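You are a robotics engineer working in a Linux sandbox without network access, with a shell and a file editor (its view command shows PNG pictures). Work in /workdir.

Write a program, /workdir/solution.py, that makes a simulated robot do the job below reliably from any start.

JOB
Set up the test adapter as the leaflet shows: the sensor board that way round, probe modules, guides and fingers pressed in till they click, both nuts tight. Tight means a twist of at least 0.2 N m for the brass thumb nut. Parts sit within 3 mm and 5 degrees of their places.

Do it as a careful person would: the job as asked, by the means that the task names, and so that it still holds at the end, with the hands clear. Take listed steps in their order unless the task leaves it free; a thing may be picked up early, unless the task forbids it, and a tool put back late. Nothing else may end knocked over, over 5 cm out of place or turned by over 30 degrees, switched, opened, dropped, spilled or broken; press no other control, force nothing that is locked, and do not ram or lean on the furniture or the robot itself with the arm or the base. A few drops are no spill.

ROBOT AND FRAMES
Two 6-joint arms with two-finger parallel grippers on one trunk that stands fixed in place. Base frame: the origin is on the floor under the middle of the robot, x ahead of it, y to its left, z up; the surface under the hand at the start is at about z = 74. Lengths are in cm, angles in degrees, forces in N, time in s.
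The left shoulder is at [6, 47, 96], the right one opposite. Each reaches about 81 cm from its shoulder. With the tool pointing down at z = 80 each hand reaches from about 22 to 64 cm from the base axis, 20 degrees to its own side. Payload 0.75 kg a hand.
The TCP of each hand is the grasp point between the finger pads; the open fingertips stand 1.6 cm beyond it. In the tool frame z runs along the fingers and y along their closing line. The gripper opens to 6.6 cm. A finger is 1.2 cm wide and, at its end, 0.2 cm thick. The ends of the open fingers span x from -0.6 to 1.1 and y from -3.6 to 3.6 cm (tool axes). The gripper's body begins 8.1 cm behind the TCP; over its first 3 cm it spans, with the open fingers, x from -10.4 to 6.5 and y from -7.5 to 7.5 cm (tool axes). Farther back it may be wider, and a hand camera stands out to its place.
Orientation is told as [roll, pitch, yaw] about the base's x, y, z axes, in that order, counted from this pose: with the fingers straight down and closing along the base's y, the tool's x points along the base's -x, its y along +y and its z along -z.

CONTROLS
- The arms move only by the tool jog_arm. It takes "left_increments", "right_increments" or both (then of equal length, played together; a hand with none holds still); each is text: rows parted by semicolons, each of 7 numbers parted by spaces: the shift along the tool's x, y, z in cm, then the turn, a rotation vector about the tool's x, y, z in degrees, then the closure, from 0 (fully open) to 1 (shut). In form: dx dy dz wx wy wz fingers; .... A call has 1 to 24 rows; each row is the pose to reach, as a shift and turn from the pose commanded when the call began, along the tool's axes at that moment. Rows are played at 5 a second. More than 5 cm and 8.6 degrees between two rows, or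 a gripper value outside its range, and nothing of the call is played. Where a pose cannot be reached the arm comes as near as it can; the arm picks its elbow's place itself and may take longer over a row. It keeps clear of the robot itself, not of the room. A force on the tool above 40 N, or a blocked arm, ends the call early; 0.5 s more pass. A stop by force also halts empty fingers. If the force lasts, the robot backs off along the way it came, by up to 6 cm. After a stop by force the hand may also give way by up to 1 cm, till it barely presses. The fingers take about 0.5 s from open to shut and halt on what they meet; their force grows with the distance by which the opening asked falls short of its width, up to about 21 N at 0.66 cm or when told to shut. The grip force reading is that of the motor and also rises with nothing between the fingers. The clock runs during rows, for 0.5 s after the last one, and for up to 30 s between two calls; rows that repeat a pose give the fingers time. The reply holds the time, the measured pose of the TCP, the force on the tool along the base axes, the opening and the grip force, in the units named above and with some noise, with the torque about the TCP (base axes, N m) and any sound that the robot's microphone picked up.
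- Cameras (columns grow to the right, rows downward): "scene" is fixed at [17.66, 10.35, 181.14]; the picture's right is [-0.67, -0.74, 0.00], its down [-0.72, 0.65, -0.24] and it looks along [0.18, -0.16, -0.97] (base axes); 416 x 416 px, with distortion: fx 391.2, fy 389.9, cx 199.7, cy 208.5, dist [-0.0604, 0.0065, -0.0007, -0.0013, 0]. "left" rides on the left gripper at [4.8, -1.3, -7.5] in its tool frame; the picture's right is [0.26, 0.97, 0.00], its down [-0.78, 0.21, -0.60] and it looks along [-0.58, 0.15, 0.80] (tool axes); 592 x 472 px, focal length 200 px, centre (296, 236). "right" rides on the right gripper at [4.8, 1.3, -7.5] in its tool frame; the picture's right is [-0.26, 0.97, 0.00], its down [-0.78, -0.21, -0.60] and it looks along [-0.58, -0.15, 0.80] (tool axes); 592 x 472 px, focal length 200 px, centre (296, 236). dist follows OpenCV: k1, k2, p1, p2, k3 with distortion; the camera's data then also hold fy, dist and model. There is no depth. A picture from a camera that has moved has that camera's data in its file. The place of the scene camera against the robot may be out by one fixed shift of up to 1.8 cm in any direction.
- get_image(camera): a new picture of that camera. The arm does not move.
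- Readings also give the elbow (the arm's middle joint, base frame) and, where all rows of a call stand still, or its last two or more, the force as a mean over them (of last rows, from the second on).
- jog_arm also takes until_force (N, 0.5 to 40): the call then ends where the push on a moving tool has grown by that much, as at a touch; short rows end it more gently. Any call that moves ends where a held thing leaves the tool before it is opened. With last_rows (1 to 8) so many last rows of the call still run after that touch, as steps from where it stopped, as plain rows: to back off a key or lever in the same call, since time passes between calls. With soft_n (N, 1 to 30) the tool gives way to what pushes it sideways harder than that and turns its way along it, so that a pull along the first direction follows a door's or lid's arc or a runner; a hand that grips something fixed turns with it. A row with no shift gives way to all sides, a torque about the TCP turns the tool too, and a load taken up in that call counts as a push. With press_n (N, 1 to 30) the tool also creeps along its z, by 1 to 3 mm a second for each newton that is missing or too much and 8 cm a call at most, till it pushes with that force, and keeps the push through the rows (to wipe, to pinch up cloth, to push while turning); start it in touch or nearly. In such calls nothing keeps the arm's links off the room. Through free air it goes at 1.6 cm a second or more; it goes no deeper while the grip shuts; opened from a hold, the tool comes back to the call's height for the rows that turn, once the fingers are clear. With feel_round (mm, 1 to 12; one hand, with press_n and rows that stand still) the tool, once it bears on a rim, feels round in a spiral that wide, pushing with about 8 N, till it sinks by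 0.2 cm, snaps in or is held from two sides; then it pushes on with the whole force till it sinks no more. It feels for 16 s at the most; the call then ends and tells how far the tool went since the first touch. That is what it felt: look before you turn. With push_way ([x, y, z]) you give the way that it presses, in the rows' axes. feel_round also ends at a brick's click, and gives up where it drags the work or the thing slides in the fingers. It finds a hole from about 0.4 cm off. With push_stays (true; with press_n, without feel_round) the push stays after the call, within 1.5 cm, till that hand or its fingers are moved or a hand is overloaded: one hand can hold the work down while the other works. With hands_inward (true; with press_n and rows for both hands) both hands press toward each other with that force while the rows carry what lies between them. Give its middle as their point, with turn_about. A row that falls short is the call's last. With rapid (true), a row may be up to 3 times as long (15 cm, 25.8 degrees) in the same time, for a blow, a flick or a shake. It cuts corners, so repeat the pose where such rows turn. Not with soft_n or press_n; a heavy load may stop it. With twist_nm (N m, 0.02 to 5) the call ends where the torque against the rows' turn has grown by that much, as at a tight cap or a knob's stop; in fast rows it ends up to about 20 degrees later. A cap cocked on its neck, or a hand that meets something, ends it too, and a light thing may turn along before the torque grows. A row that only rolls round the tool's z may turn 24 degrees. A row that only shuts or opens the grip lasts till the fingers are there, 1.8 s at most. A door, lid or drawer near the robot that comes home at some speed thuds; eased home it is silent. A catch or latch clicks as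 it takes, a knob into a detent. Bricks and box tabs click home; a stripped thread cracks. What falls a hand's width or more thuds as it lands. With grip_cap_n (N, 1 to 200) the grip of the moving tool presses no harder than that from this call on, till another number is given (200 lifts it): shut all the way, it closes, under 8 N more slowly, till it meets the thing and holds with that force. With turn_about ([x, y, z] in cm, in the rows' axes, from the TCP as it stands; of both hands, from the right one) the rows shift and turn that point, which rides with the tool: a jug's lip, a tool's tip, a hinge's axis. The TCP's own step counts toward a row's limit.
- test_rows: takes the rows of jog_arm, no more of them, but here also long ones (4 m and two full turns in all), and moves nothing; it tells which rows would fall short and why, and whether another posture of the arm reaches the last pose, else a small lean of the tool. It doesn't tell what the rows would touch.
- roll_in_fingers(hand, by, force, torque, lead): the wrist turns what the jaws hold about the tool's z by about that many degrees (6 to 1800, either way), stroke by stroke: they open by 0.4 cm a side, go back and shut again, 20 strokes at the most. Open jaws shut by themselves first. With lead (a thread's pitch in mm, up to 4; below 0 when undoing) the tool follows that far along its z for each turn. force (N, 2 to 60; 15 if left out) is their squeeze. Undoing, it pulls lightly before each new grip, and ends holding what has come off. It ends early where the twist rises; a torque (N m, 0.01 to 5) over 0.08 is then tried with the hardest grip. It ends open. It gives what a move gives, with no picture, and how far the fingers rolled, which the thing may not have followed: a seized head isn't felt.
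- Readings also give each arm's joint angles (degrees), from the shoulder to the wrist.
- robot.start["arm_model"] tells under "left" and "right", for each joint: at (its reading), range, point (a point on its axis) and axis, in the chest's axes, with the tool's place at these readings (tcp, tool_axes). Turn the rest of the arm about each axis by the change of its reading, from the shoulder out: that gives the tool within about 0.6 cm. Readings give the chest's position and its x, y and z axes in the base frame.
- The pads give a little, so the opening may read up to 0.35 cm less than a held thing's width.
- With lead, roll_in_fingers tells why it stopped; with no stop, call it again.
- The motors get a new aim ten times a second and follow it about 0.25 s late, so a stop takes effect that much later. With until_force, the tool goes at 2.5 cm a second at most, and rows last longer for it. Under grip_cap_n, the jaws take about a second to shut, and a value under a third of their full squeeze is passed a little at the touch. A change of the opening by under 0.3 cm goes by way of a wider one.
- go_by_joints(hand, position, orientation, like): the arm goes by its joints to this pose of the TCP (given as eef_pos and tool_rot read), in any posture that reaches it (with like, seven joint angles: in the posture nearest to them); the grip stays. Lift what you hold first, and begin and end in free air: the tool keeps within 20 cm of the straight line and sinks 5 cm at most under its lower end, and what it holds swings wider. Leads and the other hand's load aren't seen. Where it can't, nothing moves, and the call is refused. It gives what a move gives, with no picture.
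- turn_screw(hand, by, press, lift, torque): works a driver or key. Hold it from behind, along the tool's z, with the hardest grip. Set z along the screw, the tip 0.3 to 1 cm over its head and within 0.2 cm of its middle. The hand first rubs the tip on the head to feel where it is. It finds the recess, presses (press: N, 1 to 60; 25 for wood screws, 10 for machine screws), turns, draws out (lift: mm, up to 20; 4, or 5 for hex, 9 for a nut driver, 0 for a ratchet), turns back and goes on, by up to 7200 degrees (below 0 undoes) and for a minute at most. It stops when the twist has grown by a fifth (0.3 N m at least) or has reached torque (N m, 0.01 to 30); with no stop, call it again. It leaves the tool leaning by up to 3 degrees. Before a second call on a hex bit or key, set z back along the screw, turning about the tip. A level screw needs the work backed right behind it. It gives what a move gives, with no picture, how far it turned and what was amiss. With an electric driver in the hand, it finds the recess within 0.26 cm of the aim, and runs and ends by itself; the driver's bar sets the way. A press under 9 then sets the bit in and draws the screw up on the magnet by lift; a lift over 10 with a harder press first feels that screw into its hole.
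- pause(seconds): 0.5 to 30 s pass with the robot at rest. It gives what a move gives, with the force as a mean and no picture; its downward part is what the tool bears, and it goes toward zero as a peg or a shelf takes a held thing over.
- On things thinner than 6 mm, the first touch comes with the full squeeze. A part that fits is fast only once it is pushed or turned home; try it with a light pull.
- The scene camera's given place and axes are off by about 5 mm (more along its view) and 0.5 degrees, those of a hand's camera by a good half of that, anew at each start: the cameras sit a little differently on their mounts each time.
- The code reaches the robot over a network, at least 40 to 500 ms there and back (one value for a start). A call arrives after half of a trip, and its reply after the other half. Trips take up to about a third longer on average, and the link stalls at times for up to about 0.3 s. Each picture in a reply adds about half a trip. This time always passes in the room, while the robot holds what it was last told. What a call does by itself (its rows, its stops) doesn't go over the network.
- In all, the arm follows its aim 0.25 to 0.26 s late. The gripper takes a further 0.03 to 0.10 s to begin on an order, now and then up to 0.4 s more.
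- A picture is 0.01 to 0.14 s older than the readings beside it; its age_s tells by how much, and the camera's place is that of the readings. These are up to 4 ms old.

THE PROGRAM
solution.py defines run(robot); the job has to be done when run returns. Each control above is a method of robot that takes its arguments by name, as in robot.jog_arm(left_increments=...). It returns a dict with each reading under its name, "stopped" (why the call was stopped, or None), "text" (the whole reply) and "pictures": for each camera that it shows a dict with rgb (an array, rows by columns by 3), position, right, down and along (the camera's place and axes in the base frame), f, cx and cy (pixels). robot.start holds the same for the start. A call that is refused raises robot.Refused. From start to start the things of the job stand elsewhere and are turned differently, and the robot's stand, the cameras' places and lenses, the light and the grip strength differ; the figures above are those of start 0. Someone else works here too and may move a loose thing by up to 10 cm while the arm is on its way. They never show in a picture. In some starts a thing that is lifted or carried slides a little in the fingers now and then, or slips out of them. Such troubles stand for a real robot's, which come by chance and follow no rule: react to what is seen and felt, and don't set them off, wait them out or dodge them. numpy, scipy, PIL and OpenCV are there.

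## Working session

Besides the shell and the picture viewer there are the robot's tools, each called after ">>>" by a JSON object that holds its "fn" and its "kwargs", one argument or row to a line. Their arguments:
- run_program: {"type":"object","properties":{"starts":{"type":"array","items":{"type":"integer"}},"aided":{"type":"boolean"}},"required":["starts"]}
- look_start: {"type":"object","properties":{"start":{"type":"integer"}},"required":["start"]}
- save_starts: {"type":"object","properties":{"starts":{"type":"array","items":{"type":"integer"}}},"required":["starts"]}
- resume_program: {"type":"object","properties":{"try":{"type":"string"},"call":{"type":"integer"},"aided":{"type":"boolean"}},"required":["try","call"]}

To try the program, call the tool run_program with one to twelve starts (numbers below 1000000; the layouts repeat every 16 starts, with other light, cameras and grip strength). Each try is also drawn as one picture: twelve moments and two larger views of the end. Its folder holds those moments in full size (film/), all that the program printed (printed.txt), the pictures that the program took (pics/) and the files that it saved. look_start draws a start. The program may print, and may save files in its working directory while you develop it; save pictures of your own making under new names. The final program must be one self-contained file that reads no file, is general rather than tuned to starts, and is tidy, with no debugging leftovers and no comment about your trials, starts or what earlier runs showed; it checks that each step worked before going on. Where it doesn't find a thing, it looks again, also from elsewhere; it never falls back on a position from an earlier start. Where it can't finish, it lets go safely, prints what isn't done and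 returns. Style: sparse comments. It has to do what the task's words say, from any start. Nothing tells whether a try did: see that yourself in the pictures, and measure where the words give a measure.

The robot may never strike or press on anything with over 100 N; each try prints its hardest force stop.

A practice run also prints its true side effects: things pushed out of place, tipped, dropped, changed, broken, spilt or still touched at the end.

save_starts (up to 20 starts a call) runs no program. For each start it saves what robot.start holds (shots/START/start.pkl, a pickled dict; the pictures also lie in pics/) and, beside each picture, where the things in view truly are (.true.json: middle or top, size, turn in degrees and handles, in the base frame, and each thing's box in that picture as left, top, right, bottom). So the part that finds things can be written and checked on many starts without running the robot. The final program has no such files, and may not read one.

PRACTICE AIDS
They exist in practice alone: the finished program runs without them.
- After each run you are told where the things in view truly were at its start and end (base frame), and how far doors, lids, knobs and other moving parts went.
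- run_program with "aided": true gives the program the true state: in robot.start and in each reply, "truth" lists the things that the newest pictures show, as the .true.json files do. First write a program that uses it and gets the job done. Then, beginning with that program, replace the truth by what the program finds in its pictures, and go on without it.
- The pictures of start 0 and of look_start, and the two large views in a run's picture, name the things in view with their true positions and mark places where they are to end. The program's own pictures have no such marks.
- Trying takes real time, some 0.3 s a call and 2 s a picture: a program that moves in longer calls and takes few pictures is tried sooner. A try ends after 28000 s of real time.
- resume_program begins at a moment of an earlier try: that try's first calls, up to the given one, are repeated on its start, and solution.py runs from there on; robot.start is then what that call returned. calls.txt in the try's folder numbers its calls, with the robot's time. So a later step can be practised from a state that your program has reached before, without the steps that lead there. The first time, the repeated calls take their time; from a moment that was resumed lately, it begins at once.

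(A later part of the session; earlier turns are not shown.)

```bash
cd /workdir && cat src/f_bench.py
```

```text
# ---------------------------------------------------------- finding the parts

WORK_AREA = ((53.0, -5.0), (28.0, 52.0))
ASIDE = frame((24, -56, 100), leaning(-25, 5))
BASE_VIEWS = (((-6.5, -10, 16), 30, 15), ((-4.5, -4, 14), 0, 35), ((-1.5, -12, 12), 80, 30))
SWEEP = ((48, -11), (48, 6), (50, -30), (66, -36), (50, 26), (34, -22), (34, -2), (34, 20), (64, 22), (45, -48))
TOPS = {TRAY: 1.2, STAND: 4.2, BASE: 0.0, CARRIER: PLATE, BOARD: 0.16, BAR: BRIDGE}
ALONE = [('mat', rim((0, 0), np.full(2, 4.0), 1.0), 4.0)]
TIPPED = np.array([0.6, 0.6, 1.0, 7.0, 12.0, 4.0])
GROUND = dict.fromkeys((CARRIER, BOARD, BAR), TABLE + 1.2)


def colour_match(view, thing, pose):
    """How well the picture shows a thing's own colour at that pose."""
    colour, points, _ = thing.rest.spots[0]
    points = apply(pose @ inv(thing.rest.pose), points)
    points = points[view.sees(view.project(points))]
    return tint(view, colour, points[None])[0] if len(points) else 0.0


class Bench:
    """Keeps track of the things on the table, looks for them, and leads the hands clear of them."""

    def __init__(self, robot):
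        self.robot, self.things, self.heard, self.misses = robot, [], [], []
        self.arms = [Arm(robot, side, self.heard) for side in ('left', 'right')]
        self.hold = self.active = self.rig = self.scene = None

    def every(self, kind):
        return [thing for thing in self.things if thing.kind is kind]

    def placed(self, *skip):
        skip += (self.hold.thing,) if self.hold else ()
        return [(thing.kind.shape, thing.pose) for thing in self.things
                if thing not in skip and not thing.astray and not (thing.holder and thing.holder.astray)]

    def in_view(self, *skip):
        return self.placed(*skip) + ([(self.hold.thing.kind.shape, self.hold.place)] if self.hold else [])

    def go(self, arm, T):
        """Travels to T at the lowest height that keeps the hand and its load clear."""
        if self.active not in (None, arm):
            self.go(self.active, sided(self.active.side, ASIDE))
        self.active = arm
        if arm.lost:
            arm.regain()
        room, hold = Room(self.placed()), self.hold
        parts = [TIP_CORNERS] + ([apply(hold.pose, skin(hold.thing.kind.shape)[::5])] if hold else [])
        hang = max(pose[2, 3] - apply(pose, np.vstack(parts))[:, 2].min() for pose in (arm.pose, T))

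        def leeway(q):
            pose = forward(arm.side, q + arm.errors[:6])
            fingers, body = room.clearance(arm.side, pose, arm.width)
            return min(fingers, body - 0.3, room.distance(hold.thing.kind.shape, pose @ hold.pose) if hold else 1.0)

        wanted = min(1.0, leeway(arm.q) - 0.1, leeway(arm.joints(T)) - 0.1)
        close = norm(gap(arm.pose, T)[:2]) < 3 and norm(gap(arm.pose, T)[3:]) < 20
        best = -np.inf, None
        for floor in (0.0, 81.0, 83.5, 86.0, 89.0, 94.0)[not close:]:
            path = arm.way(T, floor + hang)
            least = min(leeway((a + b) / 2) for a, b in zip(path, path[1:]))
            least = min([least] + [leeway(q) for q in path])
            best = (least, path) if least > best[0] + 0.1 else best
            if least >= wanted:
                break
        dbg('go', arm.side, T[:3, 3], 'floor', floor, 'least %.2f wanted %.2f' % (best[0], wanted), len(path))
        if best[0] < min(wanted, 0.0) - 0.2:
            raise Halt('the %s hand has no free way' % arm.side)
        arm.follow(best[1])

    def widen(self, arm, width):
        """Sets the empty fingers to that width, higher up if something is in their way."""
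        room = Room(self.placed())
        clear = [room.clearance(arm.side, arm.pose, w)[0] for w in np.linspace(arm.width, width, 8)]
        if min(clear) < min(0.25, clear[0] - 0.05):
            dbg('  widen higher', min(clear), clear[0])
            self.go(arm, shifted(arm.pose, max(88 - arm.pose[2, 3], 2) * UP))
        arm.fingers(width, 1)

    def overview(self):
        """A scene picture; where a dark arm may hide the table, the picture from the start shines through."""
        picture = self.robot.get_image(camera='scene')['pictures']['scene']
        view, before = View(picture), View(self.robot.start['pictures']['scene'])
        hidden = sum(arm.silhouette(view) for arm in self.arms)[..., None] > 0
        self.scene = View(dict(picture, rgb=np.maximum(view.rgb, before.rgb * hidden)))
        return self.scene

    def vantage(self, place, height=21.0):
        """Takes a hand camera over that place on the table; returns the arm, or None if it is out of reach."""
        for arm in sorted(self.arms, key=lambda a: norm(sided(a.side, frame(SHOULDER))[:2, 3] - place) - 8 * (a is self.active)):
            way = unit(np.r_[place - sided(arm.side, frame(SHOULDER))[:2, 3], 0])
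            for tilt in (5, 12, 19, 26, 33):
                R = leaning(np.degrees(np.arctan2(way[1], way[0])), tilt)
                eye = np.r_[place, TABLE + height] - way * height * np.tan(np.radians(tilt + 17))
                T = frame(eye - R @ arm.nominal[:3, 3], R)
                if strain(arm, T) < 2.5 and min(Room(self.placed()).clearance(arm.side, T, OPEN)) > 1.5:
                    self.widen(arm, OPEN)
                    self.go(arm, T)
                    return arm
        return None

    def outlooks(self, places):
        for place in places:
            arm = self.vantage(np.array(place, float))
            if arm:
                yield arm, arm.look(), (place, (14, 14))

    def supports(self, kind, area):
        """The levels on which a thing may lie in that area: height, part of the area, and what carries it."""
        levels = [(z, area, None) for z in {TABLE, GROUND.get(kind, TABLE)}]
        for thing in self.things:
            if thing.kind in TOPS and not thing.astray and kind not in (TRAY, STAND):
                outline = apply(thing.pose, skin(thing.kind.shape))[:, :2]
                low = np.maximum(outline.min(0), np.subtract(*area))
                high = np.minimum(outline.max(0), np.add(*area))
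                if (high > low).all():
                    levels.append((thing.pose[2, 3] + TOPS[thing.kind], ((low + high) / 2, (high - low) / 2), thing))
        return levels

    def room_for(self, view, kind, pose, support):
        """Whether a thing could lie like that: on its support, in sight, and clear of the known things."""
        others = self.placed(*(self.every(LEAFLET) if kind in TOPS else ()))
        middle = apply(pose, skin(kind.shape).mean(0, keepdims=True))
        if support and (np.abs(apply(inv(support.pose), middle[0])) - skin(support.kind.shape).max(0))[:2].max() > 0.3:
            return False
        return Room(others).distance(kind.shape, pose) > -0.35 and not any(
            norm(apply(T, skin(shape).mean(0)) - middle) < 1.25 or distance_to(shape, apply(inv(T), middle))[0] < 0.3
            or shape.hides(apply(inv(T), view.pose[:3, 3]), apply(inv(T), middle), 0)[0] for shape, T in others)

    def proposals(self, view, kind, area, rests, levels):
        """Where the colours fit a thing of that kind, best first: score, rest, pose and support."""
        found = []
        for rest in rests:
            yaws = np.arange(0, max(rest.span, 1), 6 if np.ptp(skin(kind.shape)) > 10 else 15)
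            for z, part, support in levels:
                found += [(score, rest, level @ rest.pose, support) for score, level in hunt(view, rest.spots, part, z, yaws, 5)
                          if score > 0.55 and self.room_for(view, kind, level @ rest.pose, support)]
        return sorted(found, key=lambda option: -option[0])

    def postures(self, view, kind, proposals):
        """Proposals for a small thing that may have fallen: at each coloured blob, the ways to lie that match its outline."""
        eye, middle, blobs, found = view.pose[:3, 3], kind.paint[0][1].mean(0), [], []
        for score, seen, pose, support in proposals:
            ray, floor, tried = apply(pose, middle) - eye, (pose @ inv(seen.pose))[2, 3], []
            if len(blobs) > 4 or any(on is support and norm(np.cross(unit(other), ray)) < 1.5 for other, on in blobs):
                continue
            blobs.append((ray, support))
            for rest in kind.rests:
                for yaw in range(0, max(rest.span, 1), 15):
                    T = frame(floor * UP, rz(yaw)) @ rest.pose
                    at = apply(T, middle)
                    match, T = cover(view, kind.paint, shifted(T, eye + ray * (at[2] - eye[2]) / ray[2] - at), 0.9)
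                    tried.append((score + 0.6 * (match - 0.55), rest, T, support))
            tried.sort(key=lambda option: -option[0])
            firsts = [next(option for option in tried if option[1] is rest) for rest in kind.rests]
            found += [option for k, option in enumerate(tried) if (k < 3 or any(option is first for first in firsts))
                      and self.room_for(view, kind, option[2], support)]
        return sorted(found, key=lambda option: -option[0])

    def fit(self, arm, view, shape, pose, rest, own, others):
        """Fits a shape that lies near that pose; own is the doubt about it in its level frame."""
        cov = self.rig.doubt(arm, pose) + np.linalg.inv(carried(spread(own), rest.pose))
        fit = locate(view, shape, pose, np.linalg.inv(cov), others)
        if np.ptp(skin(shape)[:, 1]) > 20 and fit.share < 0.8:  # a long plate also matches when slid along its length
            other = locate(view, shape, fit.pose, spread(0.1, 2.5, 0.04, 0.12, 0.12, 0.5), others)
            return other if other.share > fit.share + 0.05 else fit
        return fit

    def spot(self, arm, view, kind, area, rests, levels):
        """The thing of that kind that colours and edges bear out best in a hand camera's view: merit, rest and pose."""
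        best, found = (0.0, None, None), self.proposals(view, kind, area, rests, levels)
        for score, rest, pose, _ in self.postures(view, kind, found)[:10] if len(rests) > 1 else found[:7]:
            turn = 0.01 if not rest.span else 3 if kind in TOPS else 9
            fit = self.fit(arm, view, kind.shape, pose, rest, (0.35, 0.35, 0.05, 0.5, 0.5, turn), self.placed())
            if kind in TOPS and len(levels) > 1:
                tipped = fit
                for scale in (1.0, 0.6):
                    tipped = self.fit(arm, view, kind.shape, tipped.pose, rest, scale * TIPPED, self.placed())
                fit = tipped if tipped.share > fit.share + 0.07 else fit
            merit = score + fit.share - 0.15 * sum(r is rest and norm(gap(T, pose)[:2]) < 1.2 for r, T in self.misses)
            dbg('  cand', kind.name, kind.rests.index(rest), pose[:3, 3], 'yaw %.0f score %.2f share %.2f n %d' % (yaw_of(pose @ inv(rest.pose)), score, fit.share, fit.count))
            if fit.share > 0.35 and fit.count > 5 and merit > best[0]:
                best = merit, rest, fit.pose
        dbg('  spot %.2f' % best[0], best[1] and (kind.rests.index(best[1]), apply(best[2], skin(kind.shape).mean(0))), snap('spot', view, [(kind.shape, best[2])] if best[1] else []), truth(self.robot, kind))
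        return best

    def seek(self, arm, view, kind, area, rests, levels):
        """Looks for a thing in that view, and closer if in doubt; returns a margin (over 0 if sure), its rest and pose."""
        (merit, rest, pose), least = self.spot(arm, view, kind, area, rests, levels), 1.6
        if 1.15 < merit and (merit < least or len(rests) > 1):
            arm = self.vantage(pose[:2, 3], 24.0 if kind in TOPS else 17.0)
            if arm:
                area, least = (pose[:2, 3], (2.5, 2.5)), 1.48
                merit, rest, pose = self.spot(arm, arm.look(), kind, area, rests, [(z, area, on) for z, _, on in levels])
        return merit - least, rest, pose

    def shift(self, thing, pose):
        """Moves a thing in the record, with what it holds."""
        for other in self.things:
            if other.holder is thing:
                other.pose = pose @ inv(thing.pose) @ other.pose
        thing.pose = pose

    def find(self, thing):
        """Looks for a thing that has gone astray: near its last place first, then all over the table."""
        kind, last = thing.kind, thing.pose[:2, 3]
        around = [last + step for step in ((0, 0), (-9, 0), (0, -10), (0, 10), (7, 0))]
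        distinct = kind not in TOPS and kind.rests[0].spots[0][0] in HUES
        best, sure = (-0.3 * distinct, None, None), 0.0 if distinct or kind in TOPS else 0.24
        for places in (around, sorted(SWEEP, key=lambda place: norm(place - last))):
            for arm, view, area in self.outlooks(places):
                best = max(best, self.seek(arm, view, kind, area, kind.rests, self.supports(kind, area)), key=lambda f: f[0])
                if best[0] > sure:
                    break
            margin, rest, pose = best
            if rest and (distinct or margin > sure or places is not around):
                thing.rest, thing.astray, thing.fumbles = rest, False, thing.fumbles + 2 * (margin <= 0)
                return self.shift(thing, min((pose @ turn for turn in kind.turns[:1 if kind.round else 2]),
                                             key=lambda T: norm(between(thing.pose, T)[3:])))
        raise Halt('the %s is nowhere to be seen' % kind.name)

    def sight(self, arm, thing):
        """Measures a thing, with its holder, from close by; marks it as astray if it isn't there."""
        view, main = arm.look(), thing.holder or thing
        shape, kids = Shape().add(main.kind.shape), [other for other in self.things if other.holder is main]
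        for kid in kids:
            shape.add(kid.kind.shape, apply(inv(main.pose), kid.pose[:3, 3]))
        tip, turn = (0.12 if main.rest is main.kind.rests[0] else 2.0), (2.0 if main.kind in TOPS else 6.0)
        own = 0.6, 0.6, 0.04, tip, tip, turn if main.rest.span else 0.01
        own = 0.6 * TIPPED if main.kind in TOPS and lean_of(main.pose) > 1.5 else own
        fit = self.fit(arm, view, shape, main.pose, main.rest, own, self.placed(main, *kids))
        match = colour_match(view, thing, fit.pose @ inv(main.pose) @ thing.pose)
        dbg('sight', thing.kind.name, 'share %.2f n %d tint %.2f' % (fit.share, fit.count, match), between(main.pose, fit.pose), snap('sight', view, [(shape, fit.pose)]))
        if fit.share < (0.42 if main.kind in TOPS else 0.5) or (match < 0.2 and fit.share < 0.7 and not kids):
            main.astray = True
            self.misses.append((main.rest, main.pose))
            raise Halt('the %s is not where it was' % main.kind.name)
        self.shift(main, fit.pose)
        if match < 0.2 and thing.holder:
            thing.astray, thing.holder = True, None
            raise Halt('the %s is not in its holder' % thing.kind.name)

    def calibrate(self, base):
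        self.rig = Rig(self.arms, base)
        for arm in self.arms:
            known, good = self.rig.learn_mount(arm, self.robot.start['pictures'][arm.side]), 0
            for place, heading, tilt in BASE_VIEWS * 2:
                T = sided(arm.side, frame(place, leaning(heading, tilt)))
                self.go(arm, shifted(T, self.rig.base()[:3, 3]))
                picture = self.robot.get_image(camera=arm.side)['pictures'][arm.side]
                known = known or self.rig.learn_mount(arm, picture)
                good += self.rig.learn_base(arm, arm.view_of(picture), BASE.shape) is not None
                dbg('calib', arm.side, known, good, arm.errors, self.rig.state[24:])
                if good == len(BASE_VIEWS):
                    break
            if good < 2:
                raise Halt('the %s camera cannot make out the base plate' % arm.side)
        self.scene.pose = shifted(self.scene.pose, (self.rig.base() - base)[:3, 3] * [1, 1, 0])

    def add(self, kind, pose):
        thing = Thing(kind, pose if kind.round or len(kind.turns) < 2 or abs(yaw_of(pose)) < 90 else pose @ kind.turns[1])
        self.things.append(thing)
        dbg('found', kind.name, pose[:3, 3], '%.1f' % yaw_of(thing.pose))
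        return thing

    def fill(self, view, holder, places, kinds, height):
        """Shares the kinds out among a holder's places by the colours seen there."""
        spots = apply(holder.pose, places[:, None] + patch((0, 0), (1.0, 1.0), height))
        match = np.array([tint(view, kind.rests[0].spots[0][0], spots) for kind in kinds])
        for k, i in zip(*linear_sum_assignment(-match)):
            self.things.append(Thing(kinds[k], holder.pose @ frame(places[i]), holder))
        dbg('fill', [(kinds[k].name[:3], i, '%.2f' % match[k, i]) for k, i in zip(*linear_sum_assignment(-match))])

    def survey(self):
        """Finds the base plate, calibrates the arms on it, and finds every part."""
        for arm in self.arms:
            self.go(arm, sided(arm.side, ASIDE))
        for _ in range(3):
            found = self.proposals(self.overview(), BASE, WORK_AREA, BASE.rests, [(TABLE, WORK_AREA, None)])
            if found and found[0][0] > 0.9:
                break
        if not found:
            raise Halt('the base plate is nowhere to be seen')
        base = self.add(BASE, found[0][2])
        self.calibrate(base.pose)
        base.pose = self.rig.base()
        self.find_leaflet(base.pose)
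        self.gather([TRAY, STAND, CARRIER, BOARD, BAR])
        self.gather(2 * [NUT, SHORT_SLEEVE, TALL_SLEEVE])
        dbg(snap('scene', self.scene, self.placed()))

    def glimpse(self, missing):
        """Takes from a steep scene picture what it shows beyond doubt; returns places to look for the rest."""
        hints = []
        for kind in dict.fromkeys(missing):
            if kind in (SHORT_SLEEVE, TALL_SLEEVE):
                hints += [pose[:2, 3] for _, pose in hunt(self.scene, kind.rests[0].spots + ALONE, WORK_AREA, TABLE, [0], 2)]
                continue
            found = self.proposals(self.scene, kind, WORK_AREA, kind.rests[:1], [(GROUND.get(kind, TABLE), WORK_AREA, None)])
            dbg('scene', kind.name, ['%.2f' % f[0] for f in found])
            for score, _, pose, _ in found[:missing.count(kind)]:
                if score > 0.8 and self.scene.pose[2, 2] < -0.9 and self.room_for(self.scene, kind, pose, None):
                    self.stock(self.scene, self.add(kind, pose))
                    missing.remove(kind)
                else:
                    hints.append(pose[:2, 3])
        dbg('hints', hints)
        return hints

    def gather(self, missing):
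        """Finds a thing of each of these kinds, upright and in its first place."""
        places = self.glimpse(missing) + list(SWEEP) + list(np.add(SWEEP, (4, 7)))
        for arm, view, area in self.outlooks(
                place for place in places if missing and min(norm(thing.pose[:2, 3] - place) for thing in self.things) > 1.5):
            kinds = list(dict.fromkeys(missing))
            while kinds:
                searches = {kind: (arm, view, kind, area, kind.rests[:1], [(GROUND.get(kind, TABLE), area, None)]) for kind in kinds}
                merits = {kind: self.spot(*search)[0] for kind, search in searches.items()}
                best = max(merits, key=merits.get)
                margin, _, pose = self.seek(*searches[best])
                if margin > 0:
                    self.stock(view, self.add(best, pose))
                    missing.remove(best)
                kinds = [kind for kind in kinds if merits[kind] > 1.15 and kind in missing and (margin > 0 or kind is not best)]
        if missing:
            raise Halt('not found: ' + ', '.join(kind.name for kind in missing))

    def find_leaflet(self, base):
        """Notes the card that leans back behind the base plate."""
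        behind, lean = (base[:2, 3] + (14, 0), (8, 25)), frame(turn=ry(32))
        for score, level in hunt(self.scene, LEAFLET.rests[0].spots, behind, TABLE, np.arange(-30, 31, 4)):
            fit = locate(self.scene, LEAFLET.shape, level @ frame((1, 0, 0)) @ lean, carried(spread(0.6, 1.5, 0.05, 0.1, 2, 2), lean))
            dbg('leaflet %.2f %.2f' % (score, fit.share))
            if score > 0.7 or fit.share > 0.5:
                self.add(LEAFLET, fit.pose if fit.share > 0.5 else level @ lean)

    def find_rack(self, view):
        """Notes the black rails under the three plates, so that they aren't taken for a part later."""
        middle = np.mean([self.every(kind)[0].pose for kind in (CARRIER, BAR)], 0)
        level = frame(np.r_[middle[:2, 3], TABLE], rz(yaw_of(middle)))
        places = apply(level, corners((0,), np.arange(-1.8, 1.9, 0.15), (0,)))
        scores = likeness(view, RACK.rests[0].spots, places, level[:3, :3])
        dbg('rack %.2f' % scores.max(), scores.argmax() * 0.15 - 1.8)
        if scores.max() > 0.55:
            self.add(RACK, frame(places[scores.argmax()], level[:3, :3]))

    def stock(self, view, thing):
        """Notes what comes with a thing that was found in this view."""
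        if thing.kind in (CARRIER, BAR) and self.every(CARRIER) and self.every(BAR):
            self.find_rack(view)
        if thing.kind is TRAY:
            self.fill(view, thing, POCKETS, 2 * [RED, BLUE, YELLOW, GUIDE], 0.9)
        if thing.kind is STAND:
            self.fill(view, thing, STANDS, [WHITE_PIN, WHITE_PIN, ORANGE_PIN], 1.2)
```

```bash
cd /workdir && cat src/g_hands.py src/b_wcolour.py
```

```text
# ------------------------------------------------------- picking and carrying

class Hold:
    """A planned or made grip on a thing; pose is the thing's in the tool's frame, and goal where it is to go.

    With a rest, the goal is a place on the table on the way; without, it is the seat in the base plate's frame.
    """

    def __init__(self, arm, thing, grip, source, goal, rest=None):
        self.arm, self.thing, self.grip, self.source, self.goal, self.rest = arm, thing, grip, source, goal, rest
        self.pose, self.width, self.rough = inv(grip.pose), grip.width, grip.rough
        self.anchor, self.turned, self.tries = None, 0.0, 0

    @property
    def place(self):
        return self.arm.pose @ self.pose

    @property
    def empty(self):
        return self.arm.width < 0.2

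    def mistrust(self):
        """Notes that the thing hangs in some unknown way, and so has to go back to the table."""
        self.rough, self.goal, self.rest, self.width = True, None, self.thing.rest, self.arm.width + 0.2

    def tool(self, T):
        return T @ inv(self.pose)


class Hands(Bench):
    """Chooses grips, picks things up and puts them down."""

    def stances(self, thing, pose, grips, spare, rise, pivot=0.0):
        """For each arm and grip that suit the thing at that pose: the cost, the tool's pose and no rest."""
        room = Room(self.placed(thing) + [(thing.kind.shape, pose)])
        found = {(arm, grip): stance(arm, thing.kind.turns[:1 if grip.rough else None], pose, grip, room, spare, rise, pivot=pivot)
                 for arm in self.arms for grip in grips}
        return {key: (cost + key[1].cost, T, None) for key, (cost, T) in found.items() if T is not None}

    def cheapest(self, thing, pose, ends, bound=np.inf):
        """Of the grips that suit the end of a move, the best for the thing at that pose too: its cost and the move."""
        room, best = Room(self.placed(thing) + [(thing.kind.shape, pose)]), (bound, None)
        for (arm, grip), (cost, there, rest) in sorted(ends.items(), key=lambda item: item[1][0]):
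            if cost < best[0]:
                more, here = stance(arm, thing.kind.turns, pose, grip, room, 1.2, 4, best[0] - cost)
                if here is not None:
                    best = cost + more, Hold(arm, thing, grip, here, there @ inv(grip.level.pose), rest)
        return best if best[1] else (np.inf, None)

    def free_places(self, thing, rest):
        """Poses on the bare mat, well clear of the other things."""
        room, poses = Room(self.placed(thing)), []
        outline = apply(rest.pose, skin(thing.kind.shape)[::7]) * [1, 1, 0]
        outline = np.vstack([outline + step for step in corners((-1.5, 1.5), (-1.5, 1.5), (0,))])
        for place in corners(np.arange(29, 52, 4.4), np.arange(-30, 31, 5), (TABLE,)):
            for yaw in range(0, max(rest.span, 1), 30):
                level = frame(place, rz(yaw))
                if apply(level, outline)[:, 0].min() > 23 and tint(self.scene, 'mat', apply(level, outline)[None])[0] > 0.9 \
                        and room.distance(thing.kind.shape, level @ rest.pose) > 3.5:
                    poses.append(level @ rest.pose)
        return poses

    def relay(self, thing, onward, bounds):
        """Ends of moves on the table, for the arms and grips in bounds, from which the onward moves can be made.

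        onward holds the ends of these for each way to lie; an end has to cost less than its bound.
        """
        ends, bounds, base = {}, dict(bounds), self.rig.base()
        for rest in [rest for rest in onward if rest.steady and onward[rest] and bounds]:
            for pose in self.free_places(thing, rest):
                more = 0.02 * (norm(gap(pose, thing.pose)[:2]) + norm(gap(pose, base)[:2]))
                more += self.cheapest(thing, pose, onward[rest], max(bounds.values()) - more)[0]
                room = Room(self.placed(thing) + [(thing.kind.shape, pose)])
                for (arm, grip), bound in bounds.items():
                    if more + grip.cost < bound:
                        cost, T = stance(arm, thing.kind.turns, pose, grip.level, room, 1.2, 4, bound - more - grip.cost)
                        if T is not None:
                            ends[arm, grip] = more + grip.cost + cost, T, rest
                            bounds[arm, grip] = ends[arm, grip][0] - 0.1
            if ends:
                break
        return ends

    def salvage(self, thing):
        """A move by any grip, for a thing that lies awkwardly; it has no goal yet."""
        found = self.stances(thing, thing.pose, rough_grips(thing.kind.shape, thing.rest), 0.6, 4)
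        if not found:
            thing.astray = True
            self.misses.append((thing.rest, thing.pose))
            raise Halt('no grip gets at the %s' % thing.kind.name)
        (arm, grip), (_, T, _) = min(found.items(), key=lambda item: item[1][0] + 0.3 * item[0][1].width)
        dbg('salvage', arm.side, grip.heading, grip.tilt, grip.width)
        return Hold(arm, thing, grip, T, None, thing.rest)

    def plan(self, thing, seat):
        """The next move of a thing: to its seat, or else to a place on the table from which it can go on."""
        if thing.fumbles > 1 and thing.holder is None and thing.kind not in TOPS:
            return self.salvage(thing)
        base, rests = self.rig.base(), thing.kind.rests
        goal = base @ shifted(seat.pose, seat.release * UP)

        def at_seat(rest):
            return self.stances(thing, goal, [grip for grip in rest.grips if not grip.cant], 0.3,
                                seat.entry + 2 - seat.release, 5.0 * (seat.way == 'click'))

        cost, hold = self.cheapest(thing, thing.pose, at_seat(thing.rest))
        dbg('plan', thing.kind.name, 'direct %.2f' % cost, hold and (hold.arm.side, hold.grip.heading, hold.grip.tilt))
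        if hold:
            hold.goal = shifted(inv(base) @ hold.goal, -seat.release * UP)
        if cost < 4.3:
            return hold
        bound, onward = np.clip(cost - 2.5, 4.3, 25), {rest: at_seat(rest) for rest in rests}
        if not any(onward.values()):
            raise Halt('no hand gets to the seat of the %s' % thing.kind.name)
        starts = {key: bound - start[0] + key[1].cost
                  for key, start in self.stances(thing, thing.pose, thing.rest.grips, 1.2, 4).items()}
        hold = self.cheapest(thing, thing.pose, self.relay(thing, onward, starts))[1] or hold
        for rest in [rest for rest in [thing.rest] + rests[1:2] if rest.steady and starts]:
            if hold is None:
                ends = self.relay(thing, onward, {(arm, grip): 16 for arm in self.arms for grip in rest.grips})
                hold = self.cheapest(thing, thing.pose, self.relay(thing, {rest: ends}, starts))[1]
        if hold is None:
            return self.salvage(thing)
        dbg(hold.rest and say('  staged', rests.index(hold.rest), hold.arm.side, hold.grip.heading, hold.grip.tilt, hold.grip.cant, hold.goal[:3, 3], '%.0f' % yaw_of(hold.goal @ inv(hold.rest.pose))))
        return hold

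    def opening(self, arm, T, widths, margin):
        """The widest of these openings at which the fingers have room."""
        room, widths = Room(self.placed()), np.minimum(widths, OPEN)
        clear = np.array([room.clearance(arm.side, T, width)[0] for width in widths])
        return widths[clear >= min(margin, clear[0] - 0.03)].max()

    def pick(self, hold, lift):
        arm, thing, grip = hold.arm, hold.thing, hold.grip
        own, T = inv(thing.pose) @ hold.source, hold.source
        width = self.opening(arm, T, grip.width + np.array([1.2, 1.7, 2.2]) - 0.6 * grip.rough, 0.4)
        thing.fumbles += 1
        self.widen(arm, width)
        for _ in range(2):
            self.go(arm, shifted(T, 4 * UP))
            if not grip.rough:
                self.sight(arm, thing)
            T, before = thing.pose @ own, T
            if norm(gap(before, T)[:2]) < 0.9:
                break
        if strain(arm, T) == np.inf or min(Room(self.placed()).clearance(arm.side, T, width - 0.2)) < -0.25:
            raise Halt('the %s needs another grip' % thing.kind.name)
        arm.slide(arm.hover(T, PAD, 1.8, 0.16))
        arm.fingers(0, 4)
        dbg('grip', '%.2f of %.2f' % (arm.width, grip.width), gap(T, arm.pose))
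        if grip.rough and arm.width > 0.3:
            hold.mistrust()
        if not -0.38 < arm.width - hold.width < 0.25:
            thing.astray = arm.width < 0.5 or thing.holder is None
            self.misses.append((thing.rest, thing.pose))
            arm.fingers(width)
            raise Halt('the grip on the %s went wrong' % thing.kind.name)
        hold.pose = shifted(inv(grip.pose), (apply(inv(arm.pose) @ T, PAD) - PAD) * [1, 0, 1])
        self.hold, thing.holder, thing.fumbles = hold, None, 0
        arm.move(shifted(arm.pose, lift * UP), 1.5)
        if self.inspect(arm.look()) < (0.25 if thing.kind in TOPS or thing.kind is GUIDE else 0.42):
            hold.mistrust()

    def inspect(self, view):
        """Measures how the thing sits between the pads, where it can slide and pivot; returns how well that was seen."""
        hold, pad = self.hold, frame(PAD)
        if hold.empty:
            raise Halt('the %s has left the fingers' % hold.thing.kind.name)
        if hold.rough:
            return 1.0
        if hold.arm.width < hold.width - 0.9:
            hold.mistrust()
            raise Halt('the %s has slid round in the fingers' % hold.thing.kind.name)
        own = hold.grip.pose @ pad
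        step = between(pad, hold.pose @ own) * [1, 0, 1, 0, 1, 0]
        step[:3] = step[:3] if hold.anchor is None else hold.anchor
        prior = nudge(pad, step) @ inv(own)

        def measure(slide, pivot, twist=0.25):
            cov = np.linalg.inv(carried(spread(slide, 0.03, slide, twist, pivot, twist), inv(pad) @ prior))
            cov[4:, 4:] += np.diag([(hold.grip.cant / 2) ** 2, 4.0 * hold.grip.cornered])
            return locate(view, hold.thing.kind.shape, hold.arm.pose @ prior, np.linalg.inv(cov), self.placed())

        fit = first = measure(*((0.14, 1.5) if hold.anchor is None else (0.06, 4.0)))
        for play in ((0.4, 10.0), (0.25, 15.0, 6.0), (0.5, 30.0)):
            other = measure(*play)
            fit = other if other.share > fit.share + 0.1 and other.count > fit.count else fit
            if fit.share > 0.62:
                break
        hold.pose = inv(hold.arm.pose) @ fit.pose
        step = between(pad, hold.pose @ own)
        hold.turned = norm(step[3:])
        if fit is not first or hold.anchor is None:
            hold.anchor = step[:3] * [1, 0, 1]
        dbg('  held %.2f %.2f n %d' % (first.share, fit.share, fit.count), step, hold.arm.width, snap('held', view, [(hold.thing.kind.shape, fit.pose)]))
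        return fit.share

    def let_go(self, pose):
        """Opens the fingers as far as there is room and draws the hand back; the thing is then at that pose."""
        hold, arm = self.hold, self.hold.arm
        width = self.opening(arm, arm.pose, hold.width + np.array([0.5, 0.8, 1.1, 1.4]), 0.15)
        arm.fingers(width)
        dbg('  release %.2f %.2f' % (width, arm.width))
        if arm.width > width + 0.15:
            arm.fingers(arm.width + 0.4)
        hold.thing.pose, hold.thing.rest, self.hold = pose, hold.rest or hold.thing.kind.rests[0], None
        away = shifted(arm.pose, 2 * UP - 2 * arm.pose[:3, 2])
        try:
            arm.move(away, 1.5)
        except Halt:  # the robot may halt as the fingers lose touch with the thing
            arm.move(away, 1.5)

    def put_down(self):
        """Sets the held thing on the table: level, or as it hangs if it has turned too far in the fingers."""
        hold, arm = self.hold, self.hold.arm

        def on_table():
            planned, T = hold.goal @ hold.grip.level.pose, hold.tool(hold.goal)
            if hold.grip.cant or strain(arm, T) > strain(arm, planned) + 3 or norm(gap(planned, T)[3:]) > 15:
                T = planned
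            lowest = apply(T, np.vstack([TIP_CORNERS, apply(hold.pose, skin(hold.thing.kind.shape))]))[:, 2].min()
            return shifted(T, (TABLE - lowest) * UP)

        self.go(arm, shifted(on_table(), 2.5 * UP))
        self.inspect(arm.look())
        arm.slide(arm.hover(on_table(), PAD, 0.8, 0.4) + 0.12)
        dbg('put', gap(arm.pose, on_table()), arm.reply[arm.side + '_ft_force'])
        askew = norm(gap(hold.goal, hold.place)[3:5]) > 20 + abs(hold.grip.cant)
        hold.thing.astray = askew or hold.rough or not hold.rest.steady
        self.let_go(shifted(hold.goal, (hold.place - hold.goal)[:3, 3] * [1, 1, 0]))

    def set_aside(self):
        """Puts the held thing on the table, where the hand can get at it again with ease."""
        hold, room = self.hold, Room(self.placed())
        handy, kind = sided(hold.arm.side, frame((38, -14, TABLE))), hold.thing.kind
        for rest in [hold.rest] if hold.rough else sorted(kind.rests, key=lambda rest: not rest.steady):
            for pose in sorted(self.free_places(hold.thing, rest), key=lambda T: norm(gap(T, handy)[:2])):
                T = stance(hold.arm, kind.turns, pose, hold.grip.level, room, 1.2, 4, 2.5, 10.0)[1]
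                if T is not None:
                    hold.goal, hold.rest = T @ inv(hold.grip.level.pose), rest
                    return self.put_down()
        raise Halt('there is no room for the %s' % kind.name)

    def recover(self):
        """Brings the hand into free air after a mishap; returns whether it has lost or given up what it held."""
        arm, hold = self.active, self.hold
        if arm is None:
            return False
        arm.take(self.robot.pause(seconds=1.0))
        if hold and hold.empty:
            hold.thing.pose, hold.thing.astray, self.hold = hold.place, True, None
        if hold is None and arm.closure == 1 and arm.width > 0.4:
            arm.fingers(arm.width + 1)
        on_stud = self.hold and norm(hold.place[:2, 3] - self.rig.base()[:2, 3]) < 11
        rise = self.rig.base()[2, 3] + STUD_TOP + hold.thing.kind.foot + 1.2 - hold.place[2, 3] if on_stud else 0
        try:
            arm.move(shifted(arm.pose, np.clip(max(rise, 83 - arm.pose[2, 3]), 1.5, 11) * UP), 1.2)
        except Halt:
            if self.hold is None:
                raise
            hold.thing.astray = True
            self.let_go(hold.place)
        if self.hold:
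            self.inspect(arm.look())
        return self.hold is not hold


# ----------------------------------------------------- colour-based vision
# Colours are told against the green mat, which takes out the light and the camera's cast.

HUES = {'red': (-6, 0.35), 'brown': (-43, 0.25), 'orange': (-42, 0.6), 'yellow': (-79, 0.38), 'green': (-149, 0.48),
        'blue': (117, 0.26)}


def step_up(value, low, high):
    return np.clip((value - low) / (high - low), 0, 1)


def shade(view, colour):
    """How much each pixel looks like that colour."""
    if not hasattr(view, 'tones'):
        log = np.log(view.image + 8)
        some = log[::4, ::4].reshape(-1, 3)
        green = (some[:, 1] > some[:, 0] + 0.12) & (some[:, 1] > some[:, 2] - 0.02) & (some[:, 1] > 3.9)
        log -= np.median(some[green], 0) if green.sum() > 50 else np.log([112, 145, 122]).astype(np.float32)
        view.tones, view.shades = (log[..., 0] - log[..., 1], log[..., 2] - log[..., 1], log.mean(2)), {}
    if colour not in view.shades:
        red, blue, light = view.tones
        depth = np.hypot(red - 0.23, blue - 0.14)
        if colour in HUES:
            hue, least = HUES[colour]
            off = wrap(np.degrees(np.arctan2(blue - 0.14, red - 0.23)) - hue)
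            likeness = step_up(depth, 0.7 * least, 1.2 * least) * step_up(np.abs(off), 30, 15)
        elif colour == 'mat':
            likeness = step_up(np.hypot(red, blue), 0.17, 0.1) * step_up(light, -0.9, -0.65)
        elif colour == 'black':
            likeness = step_up(light, -0.3, -0.6) * step_up(depth, 0.3, 0.18)
        else:
            likeness = step_up(light, *((0.0, 0.25) if colour == 'white' else (-0.75, -0.5))) * step_up(depth, 0.21, 0.13)
        view.shades[colour] = np.where(view.free > 0, likeness, 0.3).astype(np.float32)
    return view.shades[colour]


def tint(view, colour, points):
    """The mean likeness to a colour at the points (last but one axis)."""
    uv = view.project(points)
    flat = uv.reshape(-1, uv.shape[-2], 2)
    found = [read(shade(view, colour), part) for part in np.array_split(flat, len(flat) // 30000 + 1)]
    return np.vstack(found).mean(1).reshape(uv.shape[:-2])


def patch(centre, size, z, count=(3, 3)):
    xs, ys = (c + s * ((np.arange(n) + 0.5) / n - 0.5) for c, s, n in zip(centre, size, count))
    return corners(xs, ys, (z,))


def rim(centre, size, z, count=16):
    turn = (np.arange(count) + 0.5) * 2 * np.pi / count
    way = np.c_[np.cos(turn), np.sin(turn)]
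    return np.c_[centre + way / np.abs(way).max(1)[:, None] * size / 2, np.full(count, z)]


def likeness(view, spots, places, turn):
    """How well a pattern of coloured spots, turned like that, fits at each of the places."""
    total = 0.0
    for colour, points, weight in spots:
        found = tint(view, colour, places[:, None] + points @ turn.T)
        total = total + (weight * found if weight > 0 else -weight * (1 - found))
    return total / sum(abs(weight) for _, _, weight in spots)


def hunt(view, spots, area, z, yaws, count=1):
    """The poses in an area (middle, half size) at which a pattern fits best, with their scores."""
    colour, points, _ = spots[0]
    size = np.ptp(points[:, :2], axis=0).max()
    pitch = float(np.clip(size / 7, 0.35, 1.2))
    places = corners(*(np.arange(c - h, c + h + 1e-6, pitch) for c, h in zip(*area)), (z,))
    places = places[tint(view, colour, places[:, None] + np.vstack([points[::3] @ rz(a).T for a in (0, 60, 120)])) > 0.2]
    if not len(places):
        return []
    scores = np.array([likeness(view, spots, places, rz(yaw)) for yaw in yaws])
    found, around = [], corners((-1, 0, 1), (-1, 0, 1), (0,))
    while len(found) < count and scores.max() > 0.35:
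        i, k = np.unravel_index(scores.argmax(), scores.shape)
        place, yaw, turn = places[k], yaws[i], np.ptp(yaws[:2]) / 2
        for scale in (0.6, 0.4, 0.25, 0.15):
            near, turns = place + around * pitch * scale, yaw + turn * scale * np.array([0, -2, 2])
            tried = np.array([likeness(view, spots, near, rz(a)) for a in turns])
            i, k = np.unravel_index(tried.argmax(), tried.shape)
            place, yaw = near[k], turns[i]
        found.append((float(tried.max()), frame(place, rz(yaw))))
        scores[:, np.linalg.norm(places - place, axis=1) < max(1.6, size / 2)] = 0
    return found


def solids(shape):
    """The corners of each solid of a shape."""
    circle = np.array([rz(angle)[:2, 0] for angle in range(0, 360, 30)])
    return [corners(*box.T) for box in shape.boxes] + [
        np.vstack([np.c_[(x, y) + r * circle, np.full(12, z)] for z in (z0, z1)]) for x, y, z0, z1, r in shape.drums]


def cover(view, paint, pose, reach):
    """Slides a thing's painted outline over the picture, by up to reach; returns the best match and the pose there.

    The paint lists the solids with their colours; a solid without one may look like anything.
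    """
    height = apply(inv(pose), view.pose[:3, 3])[2]
    uv = view.project(pose[:3, 3] + np.eye(3) * [1, 1, 0])
    per_cm = (uv[:2] - uv[2]).T
    rim_px, reach_px = (int(cm * np.linalg.norm(per_cm, 2)) + 1 for cm in (0.5, reach))
    outlines = [view.project(apply(pose, points)) for _, points in paint]
    low = np.vstack(outlines).min(0).astype(int) - rim_px
    size = np.vstack(outlines).max(0).astype(int) + rim_px + 2 - low
    if size.max() > 400:
        return 0.0, pose
    labels, colours = np.zeros(size[::-1], np.uint8), list(dict.fromkeys(colour for colour, _ in paint))
    for k in sorted(range(len(paint)), key=lambda k: -abs(paint[k][1][:, 2].mean() - height)):
        hull = cv2.convexHull(np.rint((outlines[k] - low) * 8).astype(np.int32))
        cv2.fillConvexPoly(labels, hull, 1 + colours.index(paint[k][0]), shift=3)
    around = cv2.dilate(labels, cv2.getStructuringElement(cv2.MORPH_ELLIPSE, (2 * rim_px + 1,) * 2)) > 0
    window = np.dstack(np.meshgrid(*(np.arange(a - reach_px, a + n + reach_px) for a, n in zip(low, size))))
    vague, total = labels == 1 + (colours + [None]).index(None), 0.0
    for k, colour in enumerate(colours):
        if colour:
            template = np.where(labels == k + 1, 1.0, -0.7 * (around & ~vague)).astype(np.float32)
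            total = total + cv2.matchTemplate(read(shade(view, colour), window), template, cv2.TM_CCORR)
    _, best, _, at = cv2.minMaxLoc(total)
    return best / max(((labels > 0) & ~vague).sum(), 1), shifted(pose, np.r_[np.linalg.solve(per_cm, np.subtract(at, reach_px)), 0])
```

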